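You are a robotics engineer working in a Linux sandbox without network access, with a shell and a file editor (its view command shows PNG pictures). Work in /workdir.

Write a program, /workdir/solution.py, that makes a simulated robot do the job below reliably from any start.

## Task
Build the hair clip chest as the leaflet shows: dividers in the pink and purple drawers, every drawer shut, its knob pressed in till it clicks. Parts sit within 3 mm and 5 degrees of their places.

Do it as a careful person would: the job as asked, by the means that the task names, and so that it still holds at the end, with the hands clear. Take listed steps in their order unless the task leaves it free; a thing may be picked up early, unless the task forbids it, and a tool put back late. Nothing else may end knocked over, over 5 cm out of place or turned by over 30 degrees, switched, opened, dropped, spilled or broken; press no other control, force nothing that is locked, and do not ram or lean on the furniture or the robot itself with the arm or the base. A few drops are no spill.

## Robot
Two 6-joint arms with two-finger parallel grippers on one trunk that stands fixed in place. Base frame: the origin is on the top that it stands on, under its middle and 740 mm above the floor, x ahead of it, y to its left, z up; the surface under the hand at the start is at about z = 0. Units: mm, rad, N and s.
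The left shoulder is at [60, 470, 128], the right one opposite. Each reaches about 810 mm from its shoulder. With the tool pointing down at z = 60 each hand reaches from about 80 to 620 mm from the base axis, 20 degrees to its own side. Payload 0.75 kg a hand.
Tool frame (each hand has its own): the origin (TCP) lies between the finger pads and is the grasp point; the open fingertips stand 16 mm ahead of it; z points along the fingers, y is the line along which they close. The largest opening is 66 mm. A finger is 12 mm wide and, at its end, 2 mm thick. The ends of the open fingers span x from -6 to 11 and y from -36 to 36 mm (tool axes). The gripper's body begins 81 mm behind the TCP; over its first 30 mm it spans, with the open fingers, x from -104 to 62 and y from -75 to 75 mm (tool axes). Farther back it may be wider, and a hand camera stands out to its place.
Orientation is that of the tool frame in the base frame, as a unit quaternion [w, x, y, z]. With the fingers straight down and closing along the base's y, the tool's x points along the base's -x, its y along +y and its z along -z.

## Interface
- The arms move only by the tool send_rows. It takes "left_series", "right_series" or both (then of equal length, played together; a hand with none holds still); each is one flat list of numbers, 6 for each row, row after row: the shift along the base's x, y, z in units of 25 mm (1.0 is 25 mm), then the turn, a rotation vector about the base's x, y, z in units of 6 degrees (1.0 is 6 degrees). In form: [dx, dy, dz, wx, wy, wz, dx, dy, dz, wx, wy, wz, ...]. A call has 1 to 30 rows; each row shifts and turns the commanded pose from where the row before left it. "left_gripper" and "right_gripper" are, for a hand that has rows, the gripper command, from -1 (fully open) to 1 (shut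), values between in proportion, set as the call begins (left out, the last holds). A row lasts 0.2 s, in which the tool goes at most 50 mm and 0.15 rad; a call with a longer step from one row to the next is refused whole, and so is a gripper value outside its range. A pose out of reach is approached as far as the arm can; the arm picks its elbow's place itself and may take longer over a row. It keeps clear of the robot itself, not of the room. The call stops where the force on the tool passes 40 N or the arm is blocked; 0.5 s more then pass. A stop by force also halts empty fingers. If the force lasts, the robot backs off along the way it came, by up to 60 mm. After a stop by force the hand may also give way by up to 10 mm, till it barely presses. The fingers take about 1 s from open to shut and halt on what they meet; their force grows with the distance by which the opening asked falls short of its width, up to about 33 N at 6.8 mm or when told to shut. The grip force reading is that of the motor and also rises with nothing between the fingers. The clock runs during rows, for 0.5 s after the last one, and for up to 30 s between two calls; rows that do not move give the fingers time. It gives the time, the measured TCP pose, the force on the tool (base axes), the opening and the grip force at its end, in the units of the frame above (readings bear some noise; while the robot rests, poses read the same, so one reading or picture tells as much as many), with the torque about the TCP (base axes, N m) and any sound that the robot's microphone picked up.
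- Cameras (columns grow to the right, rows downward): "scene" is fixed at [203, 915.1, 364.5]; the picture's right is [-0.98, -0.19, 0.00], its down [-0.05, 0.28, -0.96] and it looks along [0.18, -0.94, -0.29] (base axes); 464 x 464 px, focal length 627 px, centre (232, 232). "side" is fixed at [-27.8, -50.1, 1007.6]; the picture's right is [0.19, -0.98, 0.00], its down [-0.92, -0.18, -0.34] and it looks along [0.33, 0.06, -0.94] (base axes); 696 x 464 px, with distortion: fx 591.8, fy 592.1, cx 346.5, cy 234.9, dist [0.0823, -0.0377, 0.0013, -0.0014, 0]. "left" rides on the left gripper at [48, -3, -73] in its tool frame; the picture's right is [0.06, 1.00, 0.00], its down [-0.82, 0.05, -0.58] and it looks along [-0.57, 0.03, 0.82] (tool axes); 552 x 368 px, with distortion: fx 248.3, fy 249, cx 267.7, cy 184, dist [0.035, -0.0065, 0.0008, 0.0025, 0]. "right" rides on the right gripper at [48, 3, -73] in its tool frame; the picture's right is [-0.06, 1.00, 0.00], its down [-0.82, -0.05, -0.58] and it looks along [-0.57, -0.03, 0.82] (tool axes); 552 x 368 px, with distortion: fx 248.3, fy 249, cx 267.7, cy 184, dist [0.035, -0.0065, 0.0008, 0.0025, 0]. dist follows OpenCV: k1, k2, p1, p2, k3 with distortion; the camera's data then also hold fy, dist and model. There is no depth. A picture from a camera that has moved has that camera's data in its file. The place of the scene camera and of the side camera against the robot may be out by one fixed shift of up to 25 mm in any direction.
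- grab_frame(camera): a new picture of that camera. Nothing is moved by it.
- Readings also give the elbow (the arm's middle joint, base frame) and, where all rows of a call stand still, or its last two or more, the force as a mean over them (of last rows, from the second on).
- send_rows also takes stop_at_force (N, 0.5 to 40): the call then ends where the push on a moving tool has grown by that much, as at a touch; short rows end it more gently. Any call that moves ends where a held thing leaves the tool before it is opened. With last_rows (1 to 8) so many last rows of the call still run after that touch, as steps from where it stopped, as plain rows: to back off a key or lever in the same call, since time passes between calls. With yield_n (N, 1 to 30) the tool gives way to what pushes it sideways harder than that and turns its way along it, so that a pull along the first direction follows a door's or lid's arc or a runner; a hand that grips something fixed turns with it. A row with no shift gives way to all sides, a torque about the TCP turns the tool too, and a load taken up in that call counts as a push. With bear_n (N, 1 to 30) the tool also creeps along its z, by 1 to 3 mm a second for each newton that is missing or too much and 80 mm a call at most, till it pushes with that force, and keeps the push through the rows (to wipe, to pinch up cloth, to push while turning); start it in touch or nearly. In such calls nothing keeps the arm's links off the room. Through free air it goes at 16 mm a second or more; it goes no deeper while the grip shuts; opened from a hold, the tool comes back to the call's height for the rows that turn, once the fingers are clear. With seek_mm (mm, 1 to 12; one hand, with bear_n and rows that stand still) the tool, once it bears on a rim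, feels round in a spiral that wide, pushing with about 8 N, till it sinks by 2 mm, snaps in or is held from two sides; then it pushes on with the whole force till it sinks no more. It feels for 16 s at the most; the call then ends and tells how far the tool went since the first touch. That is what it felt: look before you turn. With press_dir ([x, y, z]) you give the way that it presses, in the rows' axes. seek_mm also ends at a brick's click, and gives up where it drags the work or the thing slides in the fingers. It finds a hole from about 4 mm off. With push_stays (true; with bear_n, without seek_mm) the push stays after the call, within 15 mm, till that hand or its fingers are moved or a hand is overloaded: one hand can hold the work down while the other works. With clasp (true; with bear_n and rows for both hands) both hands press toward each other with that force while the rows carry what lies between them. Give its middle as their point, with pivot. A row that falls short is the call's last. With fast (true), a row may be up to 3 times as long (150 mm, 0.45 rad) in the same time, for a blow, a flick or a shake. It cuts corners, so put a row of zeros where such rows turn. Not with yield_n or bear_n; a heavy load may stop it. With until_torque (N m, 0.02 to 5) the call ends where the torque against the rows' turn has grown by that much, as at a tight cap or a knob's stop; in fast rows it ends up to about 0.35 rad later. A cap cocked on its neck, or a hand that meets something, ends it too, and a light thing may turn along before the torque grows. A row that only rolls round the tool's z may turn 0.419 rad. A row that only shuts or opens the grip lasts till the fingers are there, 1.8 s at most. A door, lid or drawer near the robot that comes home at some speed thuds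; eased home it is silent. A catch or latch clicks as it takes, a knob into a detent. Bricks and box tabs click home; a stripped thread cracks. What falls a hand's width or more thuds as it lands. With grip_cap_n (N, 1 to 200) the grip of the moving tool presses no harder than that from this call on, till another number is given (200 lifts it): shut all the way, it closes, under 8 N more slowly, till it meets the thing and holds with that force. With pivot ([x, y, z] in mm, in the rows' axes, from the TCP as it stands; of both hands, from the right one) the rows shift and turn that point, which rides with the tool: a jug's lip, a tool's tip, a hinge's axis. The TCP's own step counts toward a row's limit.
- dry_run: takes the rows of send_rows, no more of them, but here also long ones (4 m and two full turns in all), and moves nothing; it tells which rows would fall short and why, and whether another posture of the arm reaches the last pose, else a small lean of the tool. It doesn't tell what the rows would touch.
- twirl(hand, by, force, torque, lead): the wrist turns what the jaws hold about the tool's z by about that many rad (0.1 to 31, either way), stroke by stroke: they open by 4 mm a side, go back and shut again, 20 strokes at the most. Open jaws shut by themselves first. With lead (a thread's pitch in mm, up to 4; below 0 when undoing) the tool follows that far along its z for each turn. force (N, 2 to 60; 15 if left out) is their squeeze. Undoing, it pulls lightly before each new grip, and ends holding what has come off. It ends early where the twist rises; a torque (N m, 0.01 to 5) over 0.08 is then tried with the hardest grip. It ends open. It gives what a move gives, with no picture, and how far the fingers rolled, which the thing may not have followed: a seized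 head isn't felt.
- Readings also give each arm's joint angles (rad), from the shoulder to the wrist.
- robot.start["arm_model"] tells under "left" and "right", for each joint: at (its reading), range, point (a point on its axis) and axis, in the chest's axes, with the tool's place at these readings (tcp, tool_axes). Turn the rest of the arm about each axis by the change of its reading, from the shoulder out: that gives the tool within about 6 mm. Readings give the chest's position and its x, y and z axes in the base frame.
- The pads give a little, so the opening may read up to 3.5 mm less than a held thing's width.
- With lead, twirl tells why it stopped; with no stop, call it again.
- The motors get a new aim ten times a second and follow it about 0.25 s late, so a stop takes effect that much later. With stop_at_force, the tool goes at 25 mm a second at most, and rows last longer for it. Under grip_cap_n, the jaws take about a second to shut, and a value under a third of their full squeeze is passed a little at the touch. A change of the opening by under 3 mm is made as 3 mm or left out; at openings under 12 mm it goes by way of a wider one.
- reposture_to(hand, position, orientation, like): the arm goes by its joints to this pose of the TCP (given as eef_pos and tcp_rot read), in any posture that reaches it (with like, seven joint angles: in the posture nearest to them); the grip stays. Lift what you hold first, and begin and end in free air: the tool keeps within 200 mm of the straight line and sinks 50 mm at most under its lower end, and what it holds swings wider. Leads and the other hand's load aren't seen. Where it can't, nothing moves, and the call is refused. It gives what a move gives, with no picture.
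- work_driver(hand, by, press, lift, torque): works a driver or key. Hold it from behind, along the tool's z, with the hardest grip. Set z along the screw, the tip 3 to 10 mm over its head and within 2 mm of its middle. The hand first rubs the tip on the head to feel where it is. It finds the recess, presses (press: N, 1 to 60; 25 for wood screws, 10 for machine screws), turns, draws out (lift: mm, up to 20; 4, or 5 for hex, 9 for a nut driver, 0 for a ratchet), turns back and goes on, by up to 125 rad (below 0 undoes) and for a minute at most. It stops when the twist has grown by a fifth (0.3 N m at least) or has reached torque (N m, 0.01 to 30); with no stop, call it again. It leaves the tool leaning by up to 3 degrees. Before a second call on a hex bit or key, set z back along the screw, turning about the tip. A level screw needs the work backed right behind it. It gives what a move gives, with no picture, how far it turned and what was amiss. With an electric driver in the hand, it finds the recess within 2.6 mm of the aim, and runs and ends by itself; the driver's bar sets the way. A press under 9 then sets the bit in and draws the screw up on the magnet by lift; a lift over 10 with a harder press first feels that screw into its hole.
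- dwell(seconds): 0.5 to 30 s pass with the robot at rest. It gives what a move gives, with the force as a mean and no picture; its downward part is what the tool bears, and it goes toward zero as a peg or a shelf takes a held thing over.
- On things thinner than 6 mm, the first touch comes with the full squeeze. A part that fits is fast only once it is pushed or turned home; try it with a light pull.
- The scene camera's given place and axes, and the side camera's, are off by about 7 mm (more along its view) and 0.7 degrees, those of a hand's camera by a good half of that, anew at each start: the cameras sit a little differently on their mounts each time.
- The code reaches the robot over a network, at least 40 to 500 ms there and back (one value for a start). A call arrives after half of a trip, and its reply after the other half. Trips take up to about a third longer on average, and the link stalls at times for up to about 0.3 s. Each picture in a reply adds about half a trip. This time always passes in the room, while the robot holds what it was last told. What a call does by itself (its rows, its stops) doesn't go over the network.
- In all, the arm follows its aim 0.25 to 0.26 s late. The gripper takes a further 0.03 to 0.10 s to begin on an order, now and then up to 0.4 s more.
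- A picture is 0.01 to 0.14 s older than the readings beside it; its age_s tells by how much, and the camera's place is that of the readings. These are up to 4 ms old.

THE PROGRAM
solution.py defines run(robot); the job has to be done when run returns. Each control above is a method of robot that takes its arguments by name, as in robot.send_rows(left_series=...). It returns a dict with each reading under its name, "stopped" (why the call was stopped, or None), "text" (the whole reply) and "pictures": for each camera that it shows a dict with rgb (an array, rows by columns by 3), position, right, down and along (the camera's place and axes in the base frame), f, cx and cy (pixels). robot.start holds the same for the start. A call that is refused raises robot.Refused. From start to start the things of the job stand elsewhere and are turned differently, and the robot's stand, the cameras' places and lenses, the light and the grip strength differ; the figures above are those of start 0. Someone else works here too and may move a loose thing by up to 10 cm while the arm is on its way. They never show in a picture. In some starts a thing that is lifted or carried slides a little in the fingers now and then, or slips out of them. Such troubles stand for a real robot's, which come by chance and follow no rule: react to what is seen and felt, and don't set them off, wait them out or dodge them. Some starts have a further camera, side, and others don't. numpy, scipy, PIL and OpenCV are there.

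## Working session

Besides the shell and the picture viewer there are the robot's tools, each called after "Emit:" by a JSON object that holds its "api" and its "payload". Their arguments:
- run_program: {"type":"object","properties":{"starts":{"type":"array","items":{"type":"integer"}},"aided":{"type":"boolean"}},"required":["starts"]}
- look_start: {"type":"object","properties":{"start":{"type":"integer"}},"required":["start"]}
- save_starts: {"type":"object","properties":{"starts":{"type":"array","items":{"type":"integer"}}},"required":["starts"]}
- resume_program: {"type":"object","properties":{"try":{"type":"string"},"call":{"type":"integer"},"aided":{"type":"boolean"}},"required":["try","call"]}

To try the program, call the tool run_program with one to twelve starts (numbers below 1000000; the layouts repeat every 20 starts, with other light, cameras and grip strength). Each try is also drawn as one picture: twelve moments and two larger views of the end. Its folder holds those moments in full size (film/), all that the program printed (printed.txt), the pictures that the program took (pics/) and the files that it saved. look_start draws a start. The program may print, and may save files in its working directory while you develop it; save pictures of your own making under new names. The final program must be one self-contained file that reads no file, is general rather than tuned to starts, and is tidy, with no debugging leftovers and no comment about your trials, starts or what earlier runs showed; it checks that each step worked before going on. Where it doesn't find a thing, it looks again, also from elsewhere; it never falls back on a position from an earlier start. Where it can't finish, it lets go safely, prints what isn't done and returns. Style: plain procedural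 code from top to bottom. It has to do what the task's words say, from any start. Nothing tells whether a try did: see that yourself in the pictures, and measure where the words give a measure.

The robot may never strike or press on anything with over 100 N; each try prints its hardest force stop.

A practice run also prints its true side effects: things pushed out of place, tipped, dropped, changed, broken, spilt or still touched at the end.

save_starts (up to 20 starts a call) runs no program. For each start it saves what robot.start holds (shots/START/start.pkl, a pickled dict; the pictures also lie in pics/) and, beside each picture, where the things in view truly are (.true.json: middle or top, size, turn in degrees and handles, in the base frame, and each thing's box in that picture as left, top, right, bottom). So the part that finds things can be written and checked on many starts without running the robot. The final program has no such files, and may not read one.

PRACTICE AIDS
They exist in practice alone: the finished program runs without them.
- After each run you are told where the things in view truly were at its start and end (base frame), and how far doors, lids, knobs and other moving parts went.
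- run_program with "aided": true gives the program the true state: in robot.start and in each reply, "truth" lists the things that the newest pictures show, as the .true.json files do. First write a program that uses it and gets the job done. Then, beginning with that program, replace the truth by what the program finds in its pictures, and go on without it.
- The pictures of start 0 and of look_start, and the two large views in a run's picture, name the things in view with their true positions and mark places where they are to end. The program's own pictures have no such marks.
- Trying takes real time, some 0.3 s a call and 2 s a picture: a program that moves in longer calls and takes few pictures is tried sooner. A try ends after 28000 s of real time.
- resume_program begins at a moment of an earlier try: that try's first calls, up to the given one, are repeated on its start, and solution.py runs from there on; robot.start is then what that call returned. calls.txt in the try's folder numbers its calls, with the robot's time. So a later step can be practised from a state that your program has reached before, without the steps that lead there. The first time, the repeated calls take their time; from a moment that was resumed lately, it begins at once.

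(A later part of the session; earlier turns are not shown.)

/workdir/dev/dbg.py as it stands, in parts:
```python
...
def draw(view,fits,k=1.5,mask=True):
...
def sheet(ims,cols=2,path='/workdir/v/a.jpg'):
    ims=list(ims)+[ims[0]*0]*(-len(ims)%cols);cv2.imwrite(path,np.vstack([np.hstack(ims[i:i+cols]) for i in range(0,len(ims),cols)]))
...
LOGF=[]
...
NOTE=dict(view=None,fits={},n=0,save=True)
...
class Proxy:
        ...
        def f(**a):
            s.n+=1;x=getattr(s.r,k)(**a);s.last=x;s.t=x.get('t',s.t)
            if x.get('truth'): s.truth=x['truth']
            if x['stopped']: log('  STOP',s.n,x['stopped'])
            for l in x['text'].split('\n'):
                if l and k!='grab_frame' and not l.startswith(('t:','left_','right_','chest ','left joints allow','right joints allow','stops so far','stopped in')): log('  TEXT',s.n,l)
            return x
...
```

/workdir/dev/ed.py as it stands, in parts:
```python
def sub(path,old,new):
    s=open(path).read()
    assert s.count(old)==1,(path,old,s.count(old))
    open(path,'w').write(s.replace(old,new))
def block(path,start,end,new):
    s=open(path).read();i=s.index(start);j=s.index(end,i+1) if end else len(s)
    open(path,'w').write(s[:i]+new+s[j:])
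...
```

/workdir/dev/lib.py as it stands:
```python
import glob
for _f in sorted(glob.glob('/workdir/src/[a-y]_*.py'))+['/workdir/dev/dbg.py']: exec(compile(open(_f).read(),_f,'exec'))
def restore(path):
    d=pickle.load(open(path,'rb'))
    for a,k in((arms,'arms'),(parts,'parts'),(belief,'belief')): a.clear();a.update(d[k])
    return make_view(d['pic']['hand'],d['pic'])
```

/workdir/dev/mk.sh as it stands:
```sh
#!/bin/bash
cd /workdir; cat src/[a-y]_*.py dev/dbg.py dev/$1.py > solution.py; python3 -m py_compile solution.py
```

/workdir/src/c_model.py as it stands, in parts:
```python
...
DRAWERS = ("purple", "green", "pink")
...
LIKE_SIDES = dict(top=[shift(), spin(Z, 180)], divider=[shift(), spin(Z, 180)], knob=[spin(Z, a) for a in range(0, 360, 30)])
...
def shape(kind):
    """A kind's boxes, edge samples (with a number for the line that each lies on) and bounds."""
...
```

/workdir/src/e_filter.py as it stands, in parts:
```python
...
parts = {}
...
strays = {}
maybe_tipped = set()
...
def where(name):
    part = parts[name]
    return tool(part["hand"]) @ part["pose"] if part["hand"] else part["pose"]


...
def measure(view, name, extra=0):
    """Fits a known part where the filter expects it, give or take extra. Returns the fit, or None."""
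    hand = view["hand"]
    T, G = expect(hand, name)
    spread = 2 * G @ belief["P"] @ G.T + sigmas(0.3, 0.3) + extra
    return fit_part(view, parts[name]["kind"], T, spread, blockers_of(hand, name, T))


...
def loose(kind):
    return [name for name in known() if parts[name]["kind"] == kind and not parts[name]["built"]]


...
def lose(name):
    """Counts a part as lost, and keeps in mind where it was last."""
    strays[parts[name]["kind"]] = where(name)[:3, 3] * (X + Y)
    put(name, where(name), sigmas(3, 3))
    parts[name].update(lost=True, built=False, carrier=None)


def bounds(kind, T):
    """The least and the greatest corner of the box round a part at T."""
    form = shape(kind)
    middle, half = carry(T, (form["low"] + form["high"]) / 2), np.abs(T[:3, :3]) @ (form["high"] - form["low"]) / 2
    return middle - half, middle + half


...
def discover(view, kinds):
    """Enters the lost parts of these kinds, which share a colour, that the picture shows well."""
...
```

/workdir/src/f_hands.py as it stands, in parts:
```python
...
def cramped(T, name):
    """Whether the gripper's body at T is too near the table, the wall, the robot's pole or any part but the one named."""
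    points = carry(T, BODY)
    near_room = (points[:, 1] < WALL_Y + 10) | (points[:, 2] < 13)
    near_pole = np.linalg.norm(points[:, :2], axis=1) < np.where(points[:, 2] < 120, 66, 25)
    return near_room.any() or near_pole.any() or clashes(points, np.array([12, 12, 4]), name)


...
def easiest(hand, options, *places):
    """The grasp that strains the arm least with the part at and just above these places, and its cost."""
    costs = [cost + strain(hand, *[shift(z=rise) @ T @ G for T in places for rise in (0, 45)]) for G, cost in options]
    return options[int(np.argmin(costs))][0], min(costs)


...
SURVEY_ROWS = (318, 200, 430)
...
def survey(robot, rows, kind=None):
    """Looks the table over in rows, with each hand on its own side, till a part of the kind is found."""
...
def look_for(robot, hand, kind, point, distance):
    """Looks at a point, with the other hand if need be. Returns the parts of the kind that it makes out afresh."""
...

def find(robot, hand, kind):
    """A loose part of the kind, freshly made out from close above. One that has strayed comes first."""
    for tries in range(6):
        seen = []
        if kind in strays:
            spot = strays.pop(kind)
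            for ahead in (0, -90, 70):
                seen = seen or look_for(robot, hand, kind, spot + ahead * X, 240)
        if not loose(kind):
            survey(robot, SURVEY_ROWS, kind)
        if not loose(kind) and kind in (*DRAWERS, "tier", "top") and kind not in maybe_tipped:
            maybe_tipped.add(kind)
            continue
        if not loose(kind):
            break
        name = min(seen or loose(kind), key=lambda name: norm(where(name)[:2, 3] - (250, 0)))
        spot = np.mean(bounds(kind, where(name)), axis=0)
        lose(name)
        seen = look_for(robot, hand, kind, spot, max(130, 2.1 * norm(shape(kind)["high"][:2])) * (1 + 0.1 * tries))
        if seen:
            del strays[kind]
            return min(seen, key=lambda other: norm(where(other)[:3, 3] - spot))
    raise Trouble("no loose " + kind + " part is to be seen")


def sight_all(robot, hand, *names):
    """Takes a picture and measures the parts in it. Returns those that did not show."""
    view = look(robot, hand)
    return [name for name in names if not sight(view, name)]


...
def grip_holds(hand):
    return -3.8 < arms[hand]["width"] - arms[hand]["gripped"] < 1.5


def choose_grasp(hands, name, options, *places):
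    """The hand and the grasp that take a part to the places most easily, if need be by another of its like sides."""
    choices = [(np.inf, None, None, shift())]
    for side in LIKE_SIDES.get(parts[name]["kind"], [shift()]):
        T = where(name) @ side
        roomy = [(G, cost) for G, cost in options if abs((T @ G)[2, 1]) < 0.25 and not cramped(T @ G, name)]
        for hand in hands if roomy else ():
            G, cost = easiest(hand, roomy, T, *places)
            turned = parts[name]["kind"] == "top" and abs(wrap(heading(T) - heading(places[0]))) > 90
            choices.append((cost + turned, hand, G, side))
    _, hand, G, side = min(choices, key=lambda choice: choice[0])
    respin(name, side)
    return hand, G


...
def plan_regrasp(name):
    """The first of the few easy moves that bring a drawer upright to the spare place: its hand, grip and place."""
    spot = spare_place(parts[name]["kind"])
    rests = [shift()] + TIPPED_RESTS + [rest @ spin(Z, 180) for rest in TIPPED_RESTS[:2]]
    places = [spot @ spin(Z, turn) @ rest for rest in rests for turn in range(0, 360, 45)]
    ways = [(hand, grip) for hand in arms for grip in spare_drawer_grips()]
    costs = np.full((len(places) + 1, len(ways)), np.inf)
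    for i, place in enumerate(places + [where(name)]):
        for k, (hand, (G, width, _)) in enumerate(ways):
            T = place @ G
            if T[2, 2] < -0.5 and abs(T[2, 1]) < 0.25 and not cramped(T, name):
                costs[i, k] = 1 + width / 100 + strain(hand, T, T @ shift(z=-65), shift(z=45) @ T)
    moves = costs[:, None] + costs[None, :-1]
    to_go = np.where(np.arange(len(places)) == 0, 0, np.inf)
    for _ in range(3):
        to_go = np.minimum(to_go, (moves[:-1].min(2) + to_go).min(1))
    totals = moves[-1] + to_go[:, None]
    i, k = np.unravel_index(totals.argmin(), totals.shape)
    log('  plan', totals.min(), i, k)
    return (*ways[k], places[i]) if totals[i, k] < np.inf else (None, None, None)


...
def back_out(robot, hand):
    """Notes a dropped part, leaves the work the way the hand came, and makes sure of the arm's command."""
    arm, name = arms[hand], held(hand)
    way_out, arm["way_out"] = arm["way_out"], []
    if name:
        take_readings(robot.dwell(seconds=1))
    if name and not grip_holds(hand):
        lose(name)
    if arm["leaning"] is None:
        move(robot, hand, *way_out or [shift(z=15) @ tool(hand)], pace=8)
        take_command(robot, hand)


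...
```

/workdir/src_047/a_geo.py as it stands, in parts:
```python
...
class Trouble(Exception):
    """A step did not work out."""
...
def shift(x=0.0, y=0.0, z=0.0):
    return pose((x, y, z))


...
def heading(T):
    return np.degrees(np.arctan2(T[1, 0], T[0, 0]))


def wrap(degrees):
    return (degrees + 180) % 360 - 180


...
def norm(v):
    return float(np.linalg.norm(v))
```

View /workdir/v/a.jpg

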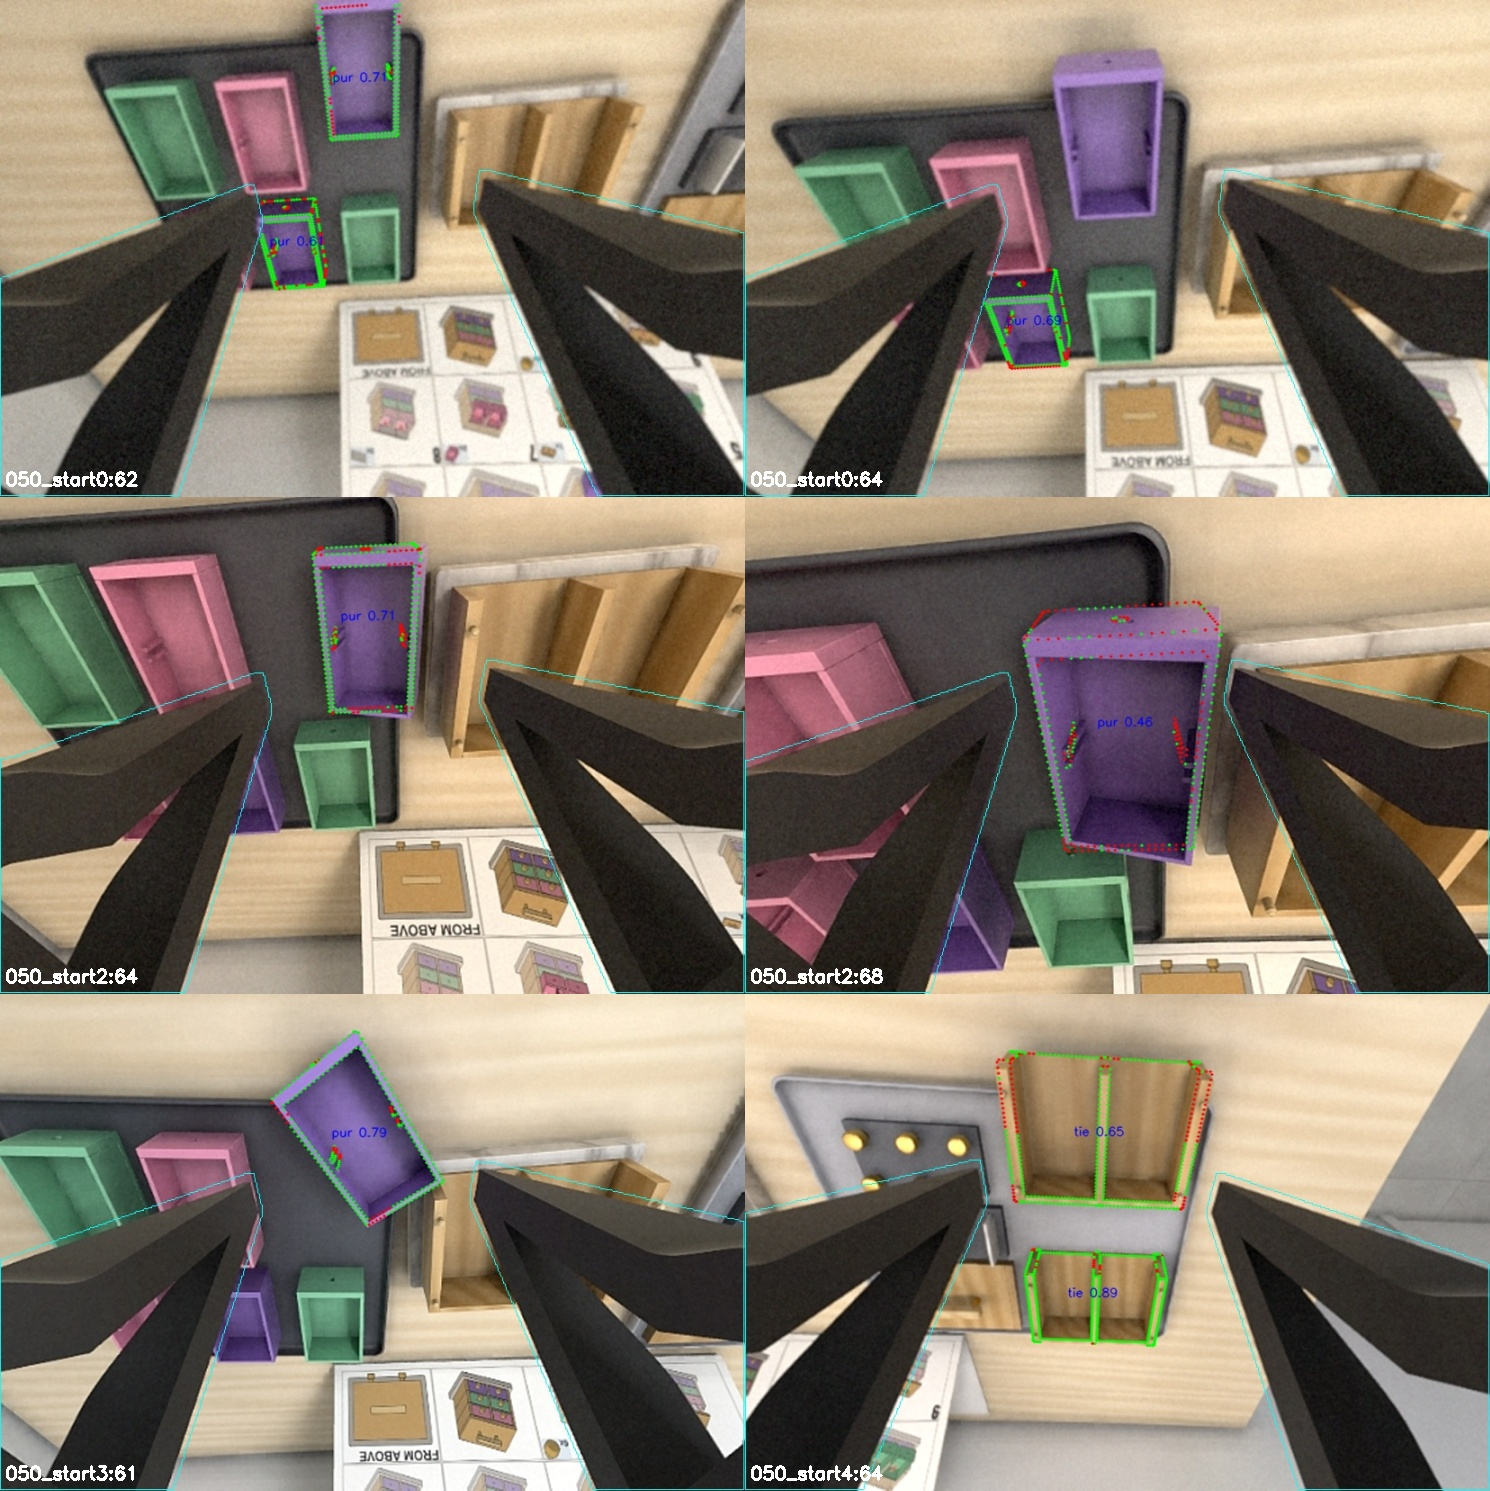

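```bash
cd /workdir; cat > dev/ask1.py <<'E'
exec(open('/workdir/dev/lib.py').read())
import time
NOTE['save']=False
LOGF.append(open('/dev/null','w'))
cases=[('050_start0',62,'purple'),('050_start0',64,'purple'),('050_start0',331,'purple'),('050_start2',62,'purple'),('050_start2',64,'purple'),('050_start3',59,'purple'),('050_start3',61,'purple'),('050_start4',62,'tier'),('050_start4',64,'tier'),('050_start5',58,'tier'),('050_start5',60,'tier'),('050_start2',47,'purple')]
ims=[]
for r,n,kind in cases:
    v=restore('/workdir/runs/%s/%04d.pkl'%(r,n))
    maybe_tipped.clear();maybe_tipped.add(kind)
    for name in loose(kind): parts[name]['lost']=True
    t=time.process_time();discover(v,[kind]);F=[]
    for name in loose(kind):
        T=where(name);f=measure(v,name);F.append(f)
        print(r,n,name,T[:3,3],'tilt',np.degrees(np.arccos(T[2,2])).round(1),'q',f and round(f['quality'],2),'cpu %.0f'%(time.process_time()-t),flush=True)
    ims.append(draw(v,F,k=1.0))
sheet(ims,3)
E
python3 dev/ask1.py
```

```text
050_start0 62 purple 1 [ 257.16 -143.68   11.09] tilt 8.5 q 0.86 cpu 7
050_start0 62 purple 2 [ 428.37 -228.91    2.42] tilt 1.7 q 0.62 cpu 7
050_start0 64 purple 1 [ 257.5  -143.22   10.75] tilt 8.8 q 0.86 cpu 7
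050_start0 64 purple 2 [ 428.03 -228.65    2.41] tilt 0.4 q 0.7 cpu 7
050_start0 331 purple 2 [ 262.94 -142.92    5.88] tilt 8.0 q 0.85 cpu 6
050_start2 62 purple 1 [ 322.86 -112.83   10.28] tilt 14.4 q 0.92 cpu 7
050_start2 62 purple 2 [ 423.1  -201.04   43.64] tilt 77.2 q 0.67 cpu 7
050_start2 64 purple 1 [ 322.8  -113.4    11.31] tilt 14.6 q 0.91 cpu 8
050_start3 59 purple 1 [ 265.26 -112.63   16.6 ] tilt 6.2 q 0.83 cpu 7
050_start3 59 purple 2 [ 428.46 -236.01    3.25] tilt 1.0 q 0.81 cpu 7
050_start3 61 purple 1 [ 265.78 -112.68   15.77] tilt 6.2 q 0.96 cpu 8
050_start4 62 tier 1 [256.97 385.09  12.02] tilt 8.2 q 0.93 cpu 2
050_start4 62 tier 2 [439.43 385.58   4.93] tilt 0.7 q 0.88 cpu 2
050_start4 64 tier 1 [256.64 385.58  11.82] tilt 8.3 q 0.92 cpu 2
050_start4 64 tier 2 [439.11 386.39   4.64] tilt 0.5 q 0.89 cpu 2
050_start5 58 tier 1 [256.88 436.45  13.44] tilt 0.5 q 0.87 cpu 1
050_start5 58 tier 2 [428.88 385.36   3.78] tilt 0.4 q 0.8 cpu 1
050_start5 60 tier 1 [256.32 437.13  13.44] tilt 0.5 q 0.87 cpu 1
050_start5 60 tier 2 [427.85 386.58   3.59] tilt 0.7 q 0.77 cpu 1
050_start2 47 purple 1 [ 320.89 -152.78    3.67] tilt 0.3 q 0.93 cpu 8
050_start2 47 purple 2 [ 442.52 -238.34    2.77] tilt 0.5 q 0.83 cpu 8
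```

View /workdir/v/a.jpg

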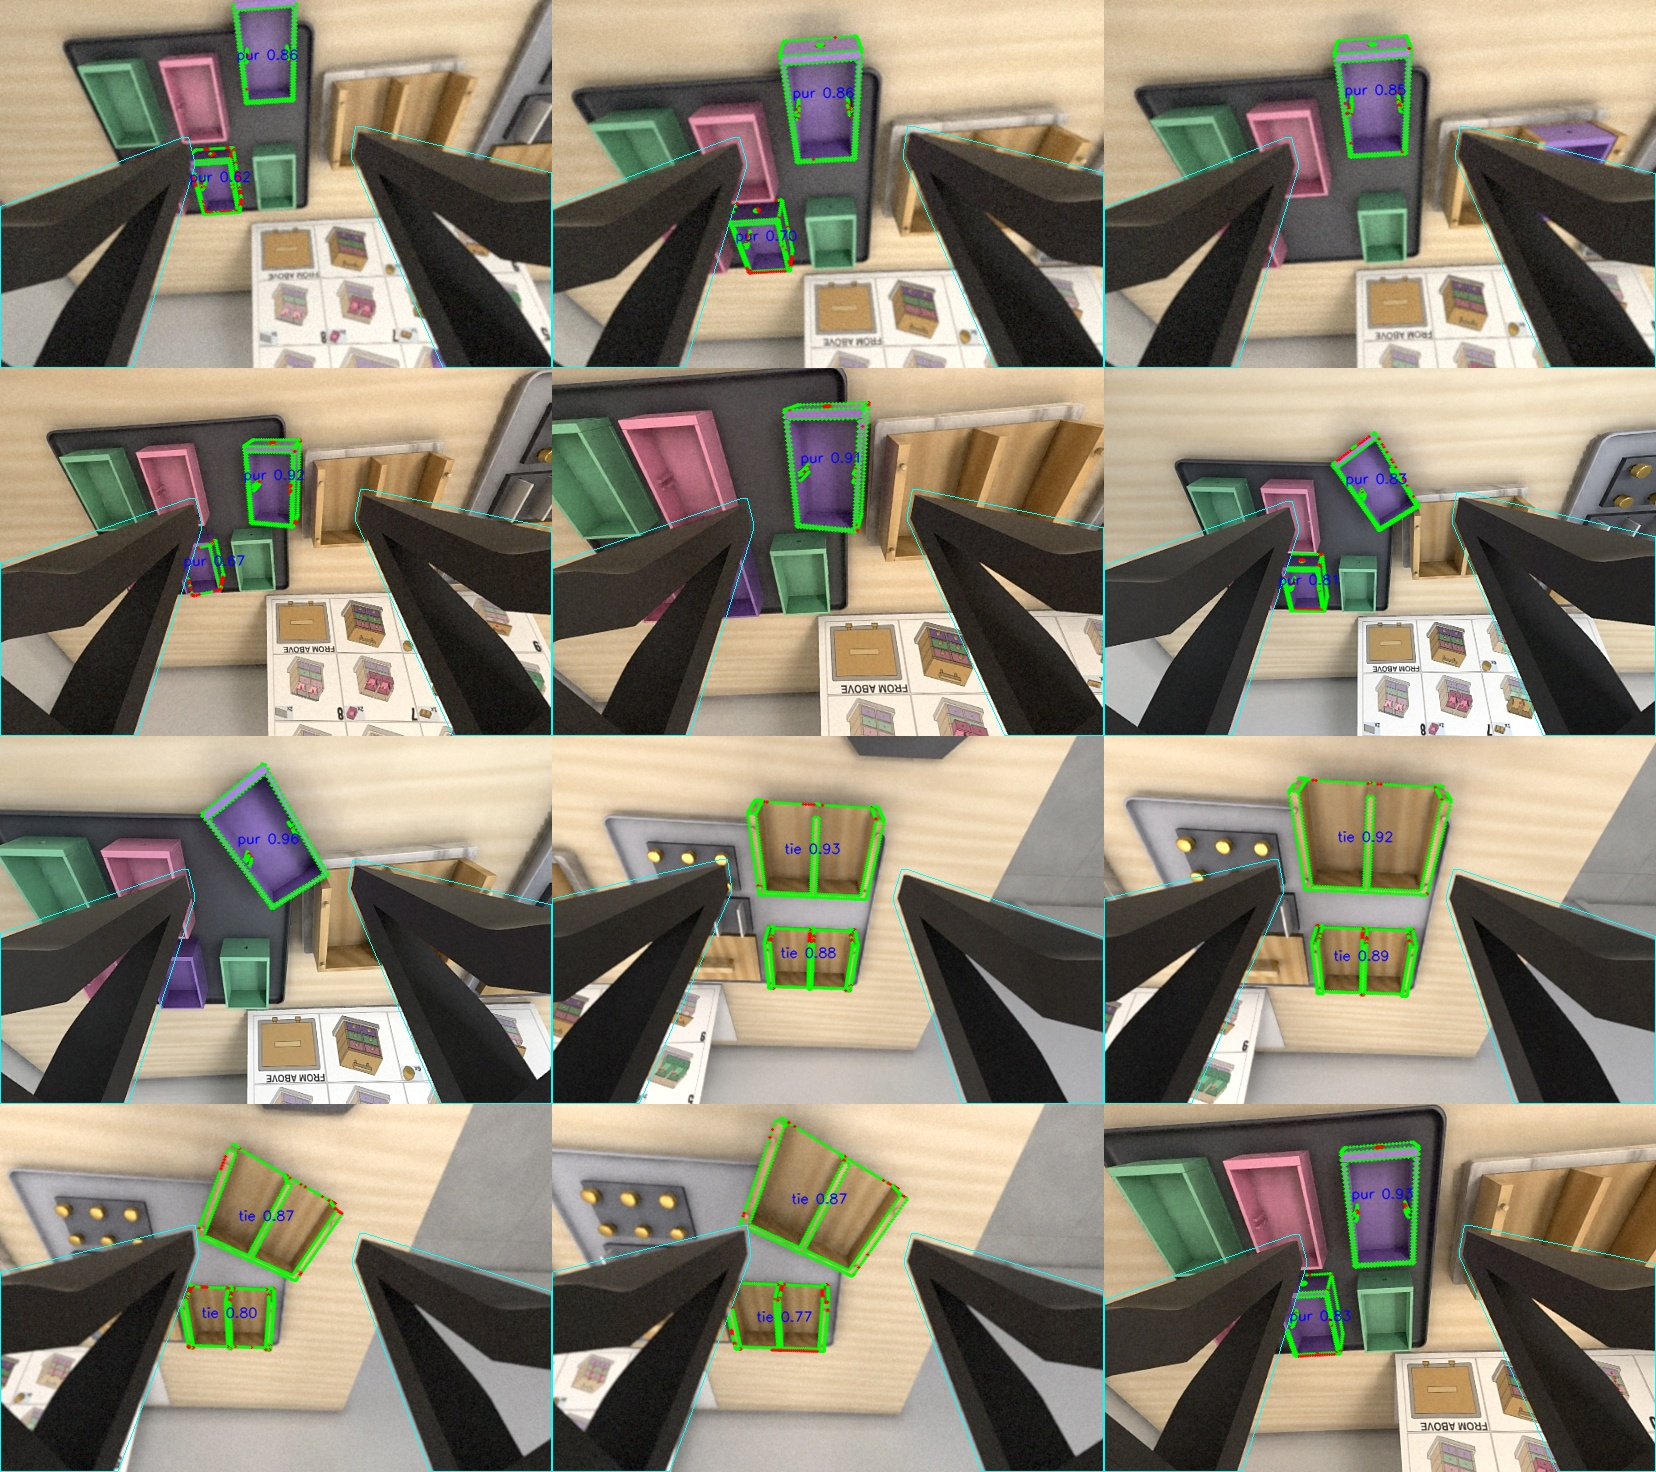

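```bash
cd /workdir; cat src/c_model.py | sed -n 1,60p; cat dev/ed.py; cat dev/x7.py; cat dev/x3.py
```

```text
# ---------------------------------------------------------------- the parts' shapes
# A part's origin is the middle of its foot; x runs along its width and its front faces -y.

PLINTH, FLOOR, STOREY = 18.0, 4.3, 39.2
DRAWERS = ("purple", "green", "pink")
DRAWER_HEIGHT, RIB_HEIGHT, HOLE_HEIGHT = 34.0, 27.4, 17.0
DIVIDER_PLACE = shift(0, 3.05, 3.8)


def tier_boxes(z):
    top = z + STOREY
    return [(-68, 68, -50, 50, z, z + FLOOR), (-68, -60, -50, 50, z, top), (60, 68, -50, 50, z, top),
            (-68, 68, 44.8, 50, z, top), (-3, 3, -50, 50, z, top)]


DRAWER_BOXES = [(-28, 28, -47, 47, 0, 3), (-28, -25, -47, 47, 0, DRAWER_HEIGHT), (25, 28, -47, 47, 0, DRAWER_HEIGHT),
                (-28, 28, 44, 47, 0, DRAWER_HEIGHT), (-28, 28, -47, -41, 0, DRAWER_HEIGHT)]
DRAWER_BOXES += [(x, x + 5, y, y + 2.6, 0, RIB_HEIGHT) for x in (-26.8, 21.8) for y in (-1.65, 5.15)]
KNOB_PROFILE = [(0.7, 0), (0.7, 1.3), (1.4, 2.05), (5.6, 2.05), (5.6, 4.8), (6.3, 4.8), (10.5, 3.3), (11.2, 3.3),
                (11.2, 6.7), (12, 7.5), (19.2, 7.5), (20.2, 6.7), (20.2, 0)]
BOXES = dict(base=tier_boxes(PLINTH) + [(-78, 78, -59, 59, 0, PLINTH)], tier=tier_boxes(0),
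             top=[(-68, 68, -50, 50, 0, 10), (-33, 33, -6, 6, 26, 36)], divider=[(-24.5, 24.5, -1.5, 1.5, 0, 28)],
             purple=DRAWER_BOXES, green=DRAWER_BOXES, pink=DRAWER_BOXES, rack=[(-40, 40, -40, 40, -5, 7)],
             knob=[(-a, a, -b, b, 12, 19) for a, b in ((7.1, 2.4), (5.3, 5.3), (2.4, 7.1))]
             + [(-3.1, 3.1, -3.1, 3.1, 6, 6.5), (-2.5, 2.5, -2.5, 2.5, 6, 20), (-1, 1, -1, 1, 0, 6)])
COLOUR = dict(base="wood", tier="wood", top="wood", divider="white", purple="purple", green="green", pink="pink",
              knob="brass", rack=None)
COUNTS = dict(base=1, tier=2, top=1, purple=2, green=2, pink=2, divider=4, knob=6)
# How each kind may rest: on the table, on a tray, in a rack, or lying.
RESTS = dict(base=[shift()], tier=[shift(z=4)], top=[shift(z=4)], purple=[shift(z=4)], green=[shift(z=4)], pink=[shift(z=4)],
             divider=[shift(z=5)], knob=[shift(z=6), shift(z=11) @ spin(Y, -90)])
# How a drawer may have tipped over: onto an end, onto a side, or upside down.
TIPPED_RESTS = [shift(0, -17, 47) @ spin(X, -90), shift(-17, 0, 28) @ spin(Y, 90), shift(z=34) @ spin(Y, 180)]
LIKE_SIDES = dict(top=[shift(), spin(Z, 180)], divider=[shift(), spin(Z, 180)], knob=[spin(Z, a) for a in range(0, 360, 30)])
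shapes = {}


def inside(boxes, points):
    return ((points[:, None] > boxes[:, 0::2]) & (points[:, None] < boxes[:, 1::2])).all(2).any(1)


def hidden(boxes, eye, points):
    """Which points a box hides from the eye."""
    d = points - eye + 1e-9
    low, high = (boxes[:, 0::2] + 0.15 - eye) / d[:, None], (boxes[:, 1::2] - 0.15 - eye) / d[:, None]
    enter, leave = np.minimum(low, high).max(2), np.maximum(low, high).min(2)
    return ((enter < leave) & (enter < 1) & (leave > 0)).any(1)


def box_edges(boxes, spacing):
    """Samples of the outer edges: point, the normals of the two faces, the length that each stands for."""
    rows = []
    for box in boxes:
        for a in range(3):
            b, c = (a + 1) % 3, (a + 2) % 3
            length = box[2 * a + 1] - box[2 * a]
            count = max(1, int(round(length / spacing)))
            for i, j in ((0, 0), (0, 1), (1, 0), (1, 1)):
def sub(path,old,new):
    s=open(path).read()
    assert s.count(old)==1,(path,old,s.count(old))
    open(path,'w').write(s.replace(old,new))
def block(path,start,end,new):
    s=open(path).read();i=s.index(start);j=s.index(end,i+1) if end else len(s)
    open(path,'w').write(s[:i]+new+s[j:])
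A,B,C,D,E,F,G=['/workdir/src/'+n+'.py' for n in 'a_geo b_arm c_model d_vis e_filter f_hands g_steps'.split()]
CASES={0:(4,(180,-200,0),20),1:(1,(180,-220,0),130),2:(2,(190,-260,0),200),3:(3,(170,-180,0),300),4:(5,(180,-240,0),60),5:(0,(180,-240,0),75)}
def code(T): return 0 if T[2,2]>.7 else 3 if T[2,2]<-.7 else (1 if T[2,1]<0 else 4) if abs(T[2,1])>.7 else (2 if T[2,0]<0 else 5)
def run(robot):
    global spare_place
    robot=Proxy(robot);set_up_arms(robot.start);set_up_filter(robot.start)
    for h in arms: take_command(robot,h)
    attempt(robot,survey,SURVEY_ROWS[:1]);attempt(robot,place_base)
    case=int(robot.start['pictures']['left']['rgb'].sum())
    import os
    case=int(os.getcwd().split('start')[-1])%6 if 'start' in os.getcwd() else case%6
    target,xyz,yaw=CASES[case];log('CASE',case,os.getcwd());print('CASE',case)
    s=open('/workdir/src/f_hands.py').read();s=s[s.index('def plan_regrasp'):s.index('def shift_aside')].replace('plan_regrasp','plan_bad').replace('== 0, 0','== %d, 0'%(8*target))
    exec(s,globals())
    keepf=spare_place;spare_place=lambda kind:shift(*xyz)@spin(Z,yaw)
    maybe_tipped.add('purple')
    for k in range(4):
        name=find(robot,'right','purple');log('FOUND',code(where(name)),where(name)[:3,3],heading(where(name)))
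        if k and code(where(name))==target: break
        hand,grip,place=plan_bad(name);log('PLAN',hand,grip[1],code(place))
        pick(robot,hand,name,*grip);parts[name]['origin']=place;set_down(robot,hand)
    spare_place=keepf;lose(name);strays.clear();maybe_tipped.clear()
    checkpoint(robot,'tipped')
    for side in (-1,1):
        d=attempt(robot,put_drawer,'purple','base',side);attempt(robot,shut_drawer,d,'base',side);checkpoint(robot,'d%d'%side)
    attempt(robot,clear_hands)
RESUME=('042_start95',32)
UNTIL=None
class Halt(BaseException): pass
_attempt,_run,_take=attempt,run,take_command
DONE=[];STEP=[0]
def attempt(robot,step,*a):
    k=STEP[0];STEP[0]+=1
    if k<len(DONE): return DONE[k]
    r=_attempt(robot,step,*a);DONE.append(r)
    log('== %d %s %s at call %d t=%.0f cpu=%.0f'%(k,step.__name__,r,robot.n,robot.t,time.process_time()))
    pickle.dump(dict(arms=arms,parts=parts,belief=belief,strays=strays,n=robot.n,done=DONE),open('cp_%d.pk'%k,'wb'))
    if k==UNTIL: raise Halt
    return r
def run(robot):
    try:
        if robot.start['t']>1:
            path='/workdir/runs/%s/cp_%d.pk'%RESUME
            robot=resume(robot,path);DONE.extend(pickle.load(open(path,'rb'))['done'])
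            try: build(robot,list(range(9)))
            except (Trouble,robot.Refused) as e: print('Not done',e)
            attempt(robot,clear_hands)
        else: _run(Proxy(robot))
    except Halt: pass
```

```bash
cd /workdir; python3 - <<'E'
exec(open('dev/ed.py').read())
sub(E,'''def bounds(kind, T):''','''def suspect(kind):
    """Has drawers, tiers or the top looked for also askew, and drawers tipped over, from now on."""
    if kind in (*DRAWERS, "tier", "top"):
        maybe_tipped.add(kind)


def bounds(kind, T):''')
block(F,'def find(robot','def sight_all','''def find(robot, hand, kind):
    """A loose part of the kind, freshly made out from close above. One that has strayed comes first."""
    for tries in range(6):
        seen = []
        if kind in strays:
            spot = strays.pop(kind)
            for ahead in (0, -90, 70):
                seen = seen or look_for(robot, hand, kind, spot + ahead * X, 240)
        if not loose(kind):
            survey(robot, SURVEY_ROWS, kind)
        if loose(kind):
            name = min(seen or loose(kind), key=lambda name: norm(where(name)[:2, 3] - (250, 0)))
            spot = np.mean(bounds(kind, where(name)), axis=0)
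            lose(name)
            seen = look_for(robot, hand, kind, spot, max(130, 2.1 * norm(shape(kind)["high"][:2])) * (1 + 0.1 * tries))
            if seen:
                del strays[kind]
                return min(seen, key=lambda other: norm(where(other)[:3, 3] - spot))
        elif tries:
            break
        suspect(kind)
    raise Trouble("no loose " + kind + " part is to be seen")


''')
sub(F,'''            lose(name)
        raise Trouble(name + " is not where it was")''','''            lose(name)
            suspect(parts[name]["kind"])
        raise Trouble(name + " is not where it was")''')
sub(F,'''    if name and not grip_holds(hand):
        lose(name)
''','''    if name and not grip_holds(hand):
        lose(name)
        suspect(parts[name]["kind"])
''')
sub(F,'''    choices = [(np.inf, None, None, shift())]
    for side in LIKE_SIDES.get(parts[name]["kind"], [shift()]):
        T = where(name) @ side
        roomy = [(G, cost) for G, cost in options if abs((T @ G)[2, 1]) < 0.25 and not cramped(T @ G, name)]
        for hand in hands if roomy else ():
            G, cost = easiest(hand, roomy, T, *places)
            turned = parts[name]["kind"] == "top" and abs(wrap(heading(T) - heading(places[0]))) > 90
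''','''    kind, choices = parts[name]["kind"], [(np.inf, None, None, shift())]
    slant = 0.25 if kind == "knob" else 0.35
    for side in LIKE_SIDES.get(kind, [shift()]):
        T = where(name) @ side
        roomy = [(G, cost) for G, cost in options if abs((T @ G)[2, 1]) < slant and not cramped(T @ G, name)]
        for hand in hands if roomy else ():
            G, cost = easiest(hand, roomy, T, *places)
            turned = kind == "top" and abs(wrap(heading(T) - heading(places[0]))) > 90
''')
sub(F,'''T[2, 2] < -0.5 and abs(T[2, 1]) < 0.25 and''','''T[2, 2] < -0.5 and abs(T[2, 1]) < 0.35 and''')
E
bash dev/mk.sh x8; cat dev/dry.sh
```

```text
cd /workdir; export OMP_NUM_THREADS=1 OPENBLAS_NUM_THREADS=1
(python3 dev/dry.py "range(10)" "$1" > v/d1.txt &  python3 dev/dry.py "range(10,20)" "$1" > v/d2.txt; wait); cat v/d1.txt v/d2.txt | cut -c1-230
```

Emit:
{"api": "run_program", "payload": {"starts": [0,2,3,4]}}

```text
start 0: the program ran to its end; ended at 285 s after 119 calls; force stops 0; side effects: none; picture: runs/051_start0/film.png
truly, at the start (base frame, mm): clip chest base middle [416.0, 26.0, 32.0], turned 11.0 degrees; chest tier middle [307.0, 385.0, 27.0], turned -90.0 degrees; chest tier middle [439.0, 385.0, 27.0], turned -90.0 degrees; chest top middle [454.0, 228.0, 22.0], turned -90.0 degrees; purple chest drawer middle [428.0, -230.0, 21.0], turned -90.0 degrees; white drawer divider middle [366.0, 283.0, 19.0], turned 0.0 degrees; purple chest drawer middle [308.0, -144.0, 21.0], turned -90.0 degrees; white drawer divider middle [366.0, 248.0, 19.0], turned 0.0 degrees; green chest drawer middle [308.0, -316.0, 21.0], turned -90.0 degrees; green chest drawer middle [428.0, -144.0, 21.0], turned -90.0 degrees; pink chest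 drawer middle [308.0, -230.0, 21.0], turned -90.0 degrees; white drawer divider middle [366.0, 213.0, 19.0], turned 0.0 degrees; pink chest drawer middle [428.0, -316.0, 21.0], turned -90.0 degrees; white drawer divider middle [366.0, 178.0, 19.0], turned 0.0 degrees; drawer knob middle [275.0, 270.0, 16.0], turned 90.0 degrees; drawer knob middle [275.0, 230.0, 16.0], turned 90.0 degrees
truly, at the end (base frame, mm): clip chest base middle [348.0, -3.0, 32.0], turned -90.0 degrees; chest tier middle [307.0, 385.0, 27.0], turned -90.0 degrees; chest tier middle [439.0, 385.0, 27.0], turned -90.0 degrees; chest top middle [454.0, 228.0, 22.0], turned -90.0 degrees; purple chest drawer middle [346.0, -34.0, 39.0], turned -90.0 degrees; white drawer divider middle [366.0, 283.0, 19.0], turned 0.0 degrees; purple chest drawer middle [345.0, 29.0, 39.0], turned -90.0 degrees; white drawer divider middle [366.0, 248.0, 19.0], turned 0.0 degrees; green chest drawer middle [308.0, -316.0, 21.0], turned -90.0 degrees; green chest drawer middle [428.0, -144.0, 21.0], turned -90.0 degrees; pink chest drawer middle [308.0, -230.0, 21.0], turned -90.0 degrees; white drawer divider middle [366.0, 213.0, 19.0], turned 0.0 degrees; pink chest drawer middle [428.0, -316.0, 21.0], turned -90.0 degrees; white drawer divider middle [366.0, 178.0, 19.0], turned 0.0 degrees; drawer knob middle [275.0, 270.0, 16.0], turned 90.0 degrees; drawer knob middle [275.0, 230.0, 16.0], turned 90.0 degrees

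start 2: the program ran to its end; ended at 350 s after 131 calls; force stops 0; side effects: none; picture: runs/051_start2/film.png
truly, at the start (base frame, mm): clip chest base middle [370.0, 22.0, 32.0], turned -113.0 degrees; chest tier middle [307.0, 385.0, 27.0], turned -90.0 degrees; chest tier middle [439.0, 385.0, 27.0], turned -90.0 degrees; chest top middle [454.0, 228.0, 22.0], turned -90.0 degrees; purple chest drawer middle [439.0, -238.0, 21.0], turned -90.0 degrees; white drawer divider middle [366.0, 283.0, 19.0], turned 0.0 degrees; purple chest drawer middle [319.0, -152.0, 21.0], turned -90.0 degrees; white drawer divider middle [366.0, 248.0, 19.0], turned 0.0 degrees; green chest drawer middle [319.0, -324.0, 21.0], turned -90.0 degrees; green chest drawer middle [439.0, -152.0, 21.0], turned -90.0 degrees; pink chest drawer middle [319.0, -238.0, 21.0], turned -90.0 degrees; white drawer divider middle [366.0, 213.0, 19.0], turned 0.0 degrees; pink chest drawer middle [439.0, -324.0, 21.0], turned -90.0 degrees; white drawer divider middle [366.0, 178.0, 19.0], turned 0.0 degrees; drawer knob middle [275.0, 270.0, 16.0], turned 90.0 degrees; drawer knob middle [275.0, 230.0, 16.0], turned 90.0 degrees
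truly, at the end (base frame, mm): clip chest base middle [349.0, -2.0, 32.0], turned -91.0 degrees; chest tier middle [307.0, 385.0, 27.0], turned -90.0 degrees; chest tier middle [439.0, 385.0, 27.0], turned -90.0 degrees; chest top middle [454.0, 228.0, 22.0], turned -90.0 degrees; purple chest drawer middle [347.0, -33.0, 39.0], turned -91.0 degrees; white drawer divider middle [366.0, 283.0, 19.0], turned 0.0 degrees; purple chest drawer middle [347.0, 30.0, 39.0], turned -91.0 degrees; white drawer divider middle [366.0, 248.0, 19.0], turned 0.0 degrees; green chest drawer middle [319.0, -324.0, 21.0], turned -90.0 degrees; green chest drawer middle [439.0, -152.0, 21.0], turned -90.0 degrees; pink chest drawer middle [319.0, -238.0, 21.0], turned -90.0 degrees; white drawer divider middle [366.0, 213.0, 19.0], turned 0.0 degrees; pink chest drawer middle [439.0, -324.0, 21.0], turned -90.0 degrees; white drawer divider middle [366.0, 178.0, 19.0], turned 0.0 degrees; drawer knob middle [275.0, 270.0, 16.0], turned 90.0 degrees; drawer knob middle [275.0, 230.0, 16.0], turned 90.0 degrees
Trouble: purple 1 is not where it was

start 3: the program ran to its end; ended at 311 s after 120 calls; force stops 0; side effects: none; picture: runs/051_start3/film.png
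truly, at the start (base frame, mm): clip chest base middle [403.0, 19.0, 32.0], turned -83.0 degrees; chest tier middle [307.0, 385.0, 27.0], turned -90.0 degrees; chest tier middle [439.0, 385.0, 27.0], turned -90.0 degrees; chest top middle [454.0, 228.0, 22.0], turned -90.0 degrees; purple chest drawer middle [426.0, -240.0, 21.0], turned -95.0 degrees; white drawer divider middle [366.0, 283.0, 19.0], turned 0.0 degrees; purple chest drawer middle [314.0, -144.0, 21.0], turned -95.0 degrees; white drawer divider middle [366.0, 248.0, 19.0], turned 0.0 degrees; green chest drawer middle [299.0, -315.0, 21.0], turned -95.0 degrees; green chest drawer middle [434.0, -154.0, 21.0], turned -95.0 degrees; pink chest drawer middle [307.0, -230.0, 21.0], turned -95.0 degrees; white drawer divider middle [366.0, 213.0, 19.0], turned 0.0 degrees; pink chest drawer middle [419.0, -326.0, 21.0], turned -95.0 degrees; white drawer divider middle [366.0, 178.0, 19.0], turned 0.0 degrees; drawer knob middle [275.0, 270.0, 16.0], turned 90.0 degrees; drawer knob middle [275.0, 230.0, 16.0], turned 90.0 degrees
truly, at the end (base frame, mm): clip chest base middle [347.0, -4.0, 32.0], turned -90.0 degrees; chest tier middle [307.0, 385.0, 27.0], turned -90.0 degrees; chest tier middle [439.0, 385.0, 27.0], turned -90.0 degrees; chest top middle [454.0, 228.0, 22.0], turned -90.0 degrees; purple chest drawer middle [345.0, -36.0, 39.0], turned -90.0 degrees; white drawer divider middle [366.0, 283.0, 19.0], turned 0.0 degrees; purple chest drawer middle [345.0, 28.0, 39.0], turned -90.0 degrees; white drawer divider middle [366.0, 248.0, 19.0], turned 0.0 degrees; green chest drawer middle [299.0, -315.0, 21.0], turned -95.0 degrees; green chest drawer middle [434.0, -154.0, 21.0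], turned -95.0 degrees; pink chest drawer middle [307.0, -230.0, 21.0], turned -95.0 degrees; white drawer divider middle [366.0, 213.0, 19.0], turned 0.0 degrees; pink chest drawer middle [419.0, -326.0, 21.0], turned -95.0 degrees; white drawer divider middle [366.0, 178.0, 19.0], turned 0.0 degrees; drawer knob middle [275.0, 270.0, 16.0], turned 90.0 degrees; drawer knob middle [275.0, 230.0, 16.0], turned 90.0 degrees
Trouble: purple 1 is not where it was

start 4: the program ran to its end; ended at 313 s after 139 calls; force stops 0; side effects: none; picture: runs/051_start4/film.png
truly, at the start (base frame, mm): clip chest base middle [401.0, 36.0, 32.0], turned -166.0 degrees; chest tier middle [307.0, 385.0, 27.0], turned -90.0 degrees; chest tier middle [439.0, 385.0, 27.0], turned -90.0 degrees; chest top middle [454.0, 228.0, 22.0], turned -90.0 degrees; purple chest drawer middle [435.0, -258.0, 21.0], turned -88.0 degrees; white drawer divider middle [366.0, 283.0, 19.0], turned 0.0 degrees; purple chest drawer middle [312.0, -176.0, 21.0], turned -88.0 degrees; white drawer divider middle [366.0, 248.0, 19.0], turned 0.0 degrees; green chest drawer middle [318.0, -348.0, 21.0], turned -88.0 degrees; green chest drawer middle [432.0, -172.0, 21.0], turned -88.0 degrees; pink chest drawer middle [315.0, -262.0, 21.0], turned -88.0 degrees; white drawer divider middle [366.0, 213.0, 19.0], turned 0.0 degrees; pink chest drawer middle [438.0, -344.0, 21.0], turned -88.0 degrees; white drawer divider middle [366.0, 178.0, 19.0], turned 0.0 degrees; drawer knob middle [275.0, 270.0, 16.0], turned 90.0 degrees; drawer knob middle [275.0, 230.0, 16.0], turned 90.0 degrees
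truly, at the end (base frame, mm): clip chest base middle [344.0, -1.0, 32.0], turned -90.0 degrees; chest tier middle [343.0, -1.0, 80.0], turned -90.0 degrees; chest tier middle [343.0, -1.0, 119.0], turned -90.0 degrees; chest top middle [454.0, 228.0, 22.0], turned -90.0 degrees; purple chest drawer middle [435.0, -258.0, 21.0], turned -88.0 degrees; white drawer divider middle [366.0, 283.0, 19.0], turned 0.0 degrees; purple chest drawer middle [312.0, -176.0, 21.0], turned -88.0 degrees; white drawer divider middle [366.0, 248.0, 19.0], turned 0.0 degrees; green chest drawer middle [318.0, -348.0, 21.0], turned -88.0 degrees; green chest drawer middle [432.0, -172.0, 21.0], turned -88.0 degrees; pink chest drawer middle [315.0, -262.0, 21.0], turned -88.0 degrees; white drawer divider middle [366.0, 213.0, 19.0], turned 0.0 degrees; pink chest drawer middle [438.0, -344.0, 21.0], turned -88.0 degrees; white drawer divider middle [366.0, 178.0, 19.0], turned 0.0 degrees; drawer knob middle [275.0, 270.0, 16.0], turned 90.0 degrees; drawer knob middle [275.0, 230.0, 16.0], turned 90.0 degrees
Trouble: tier 1 is not where it was
```

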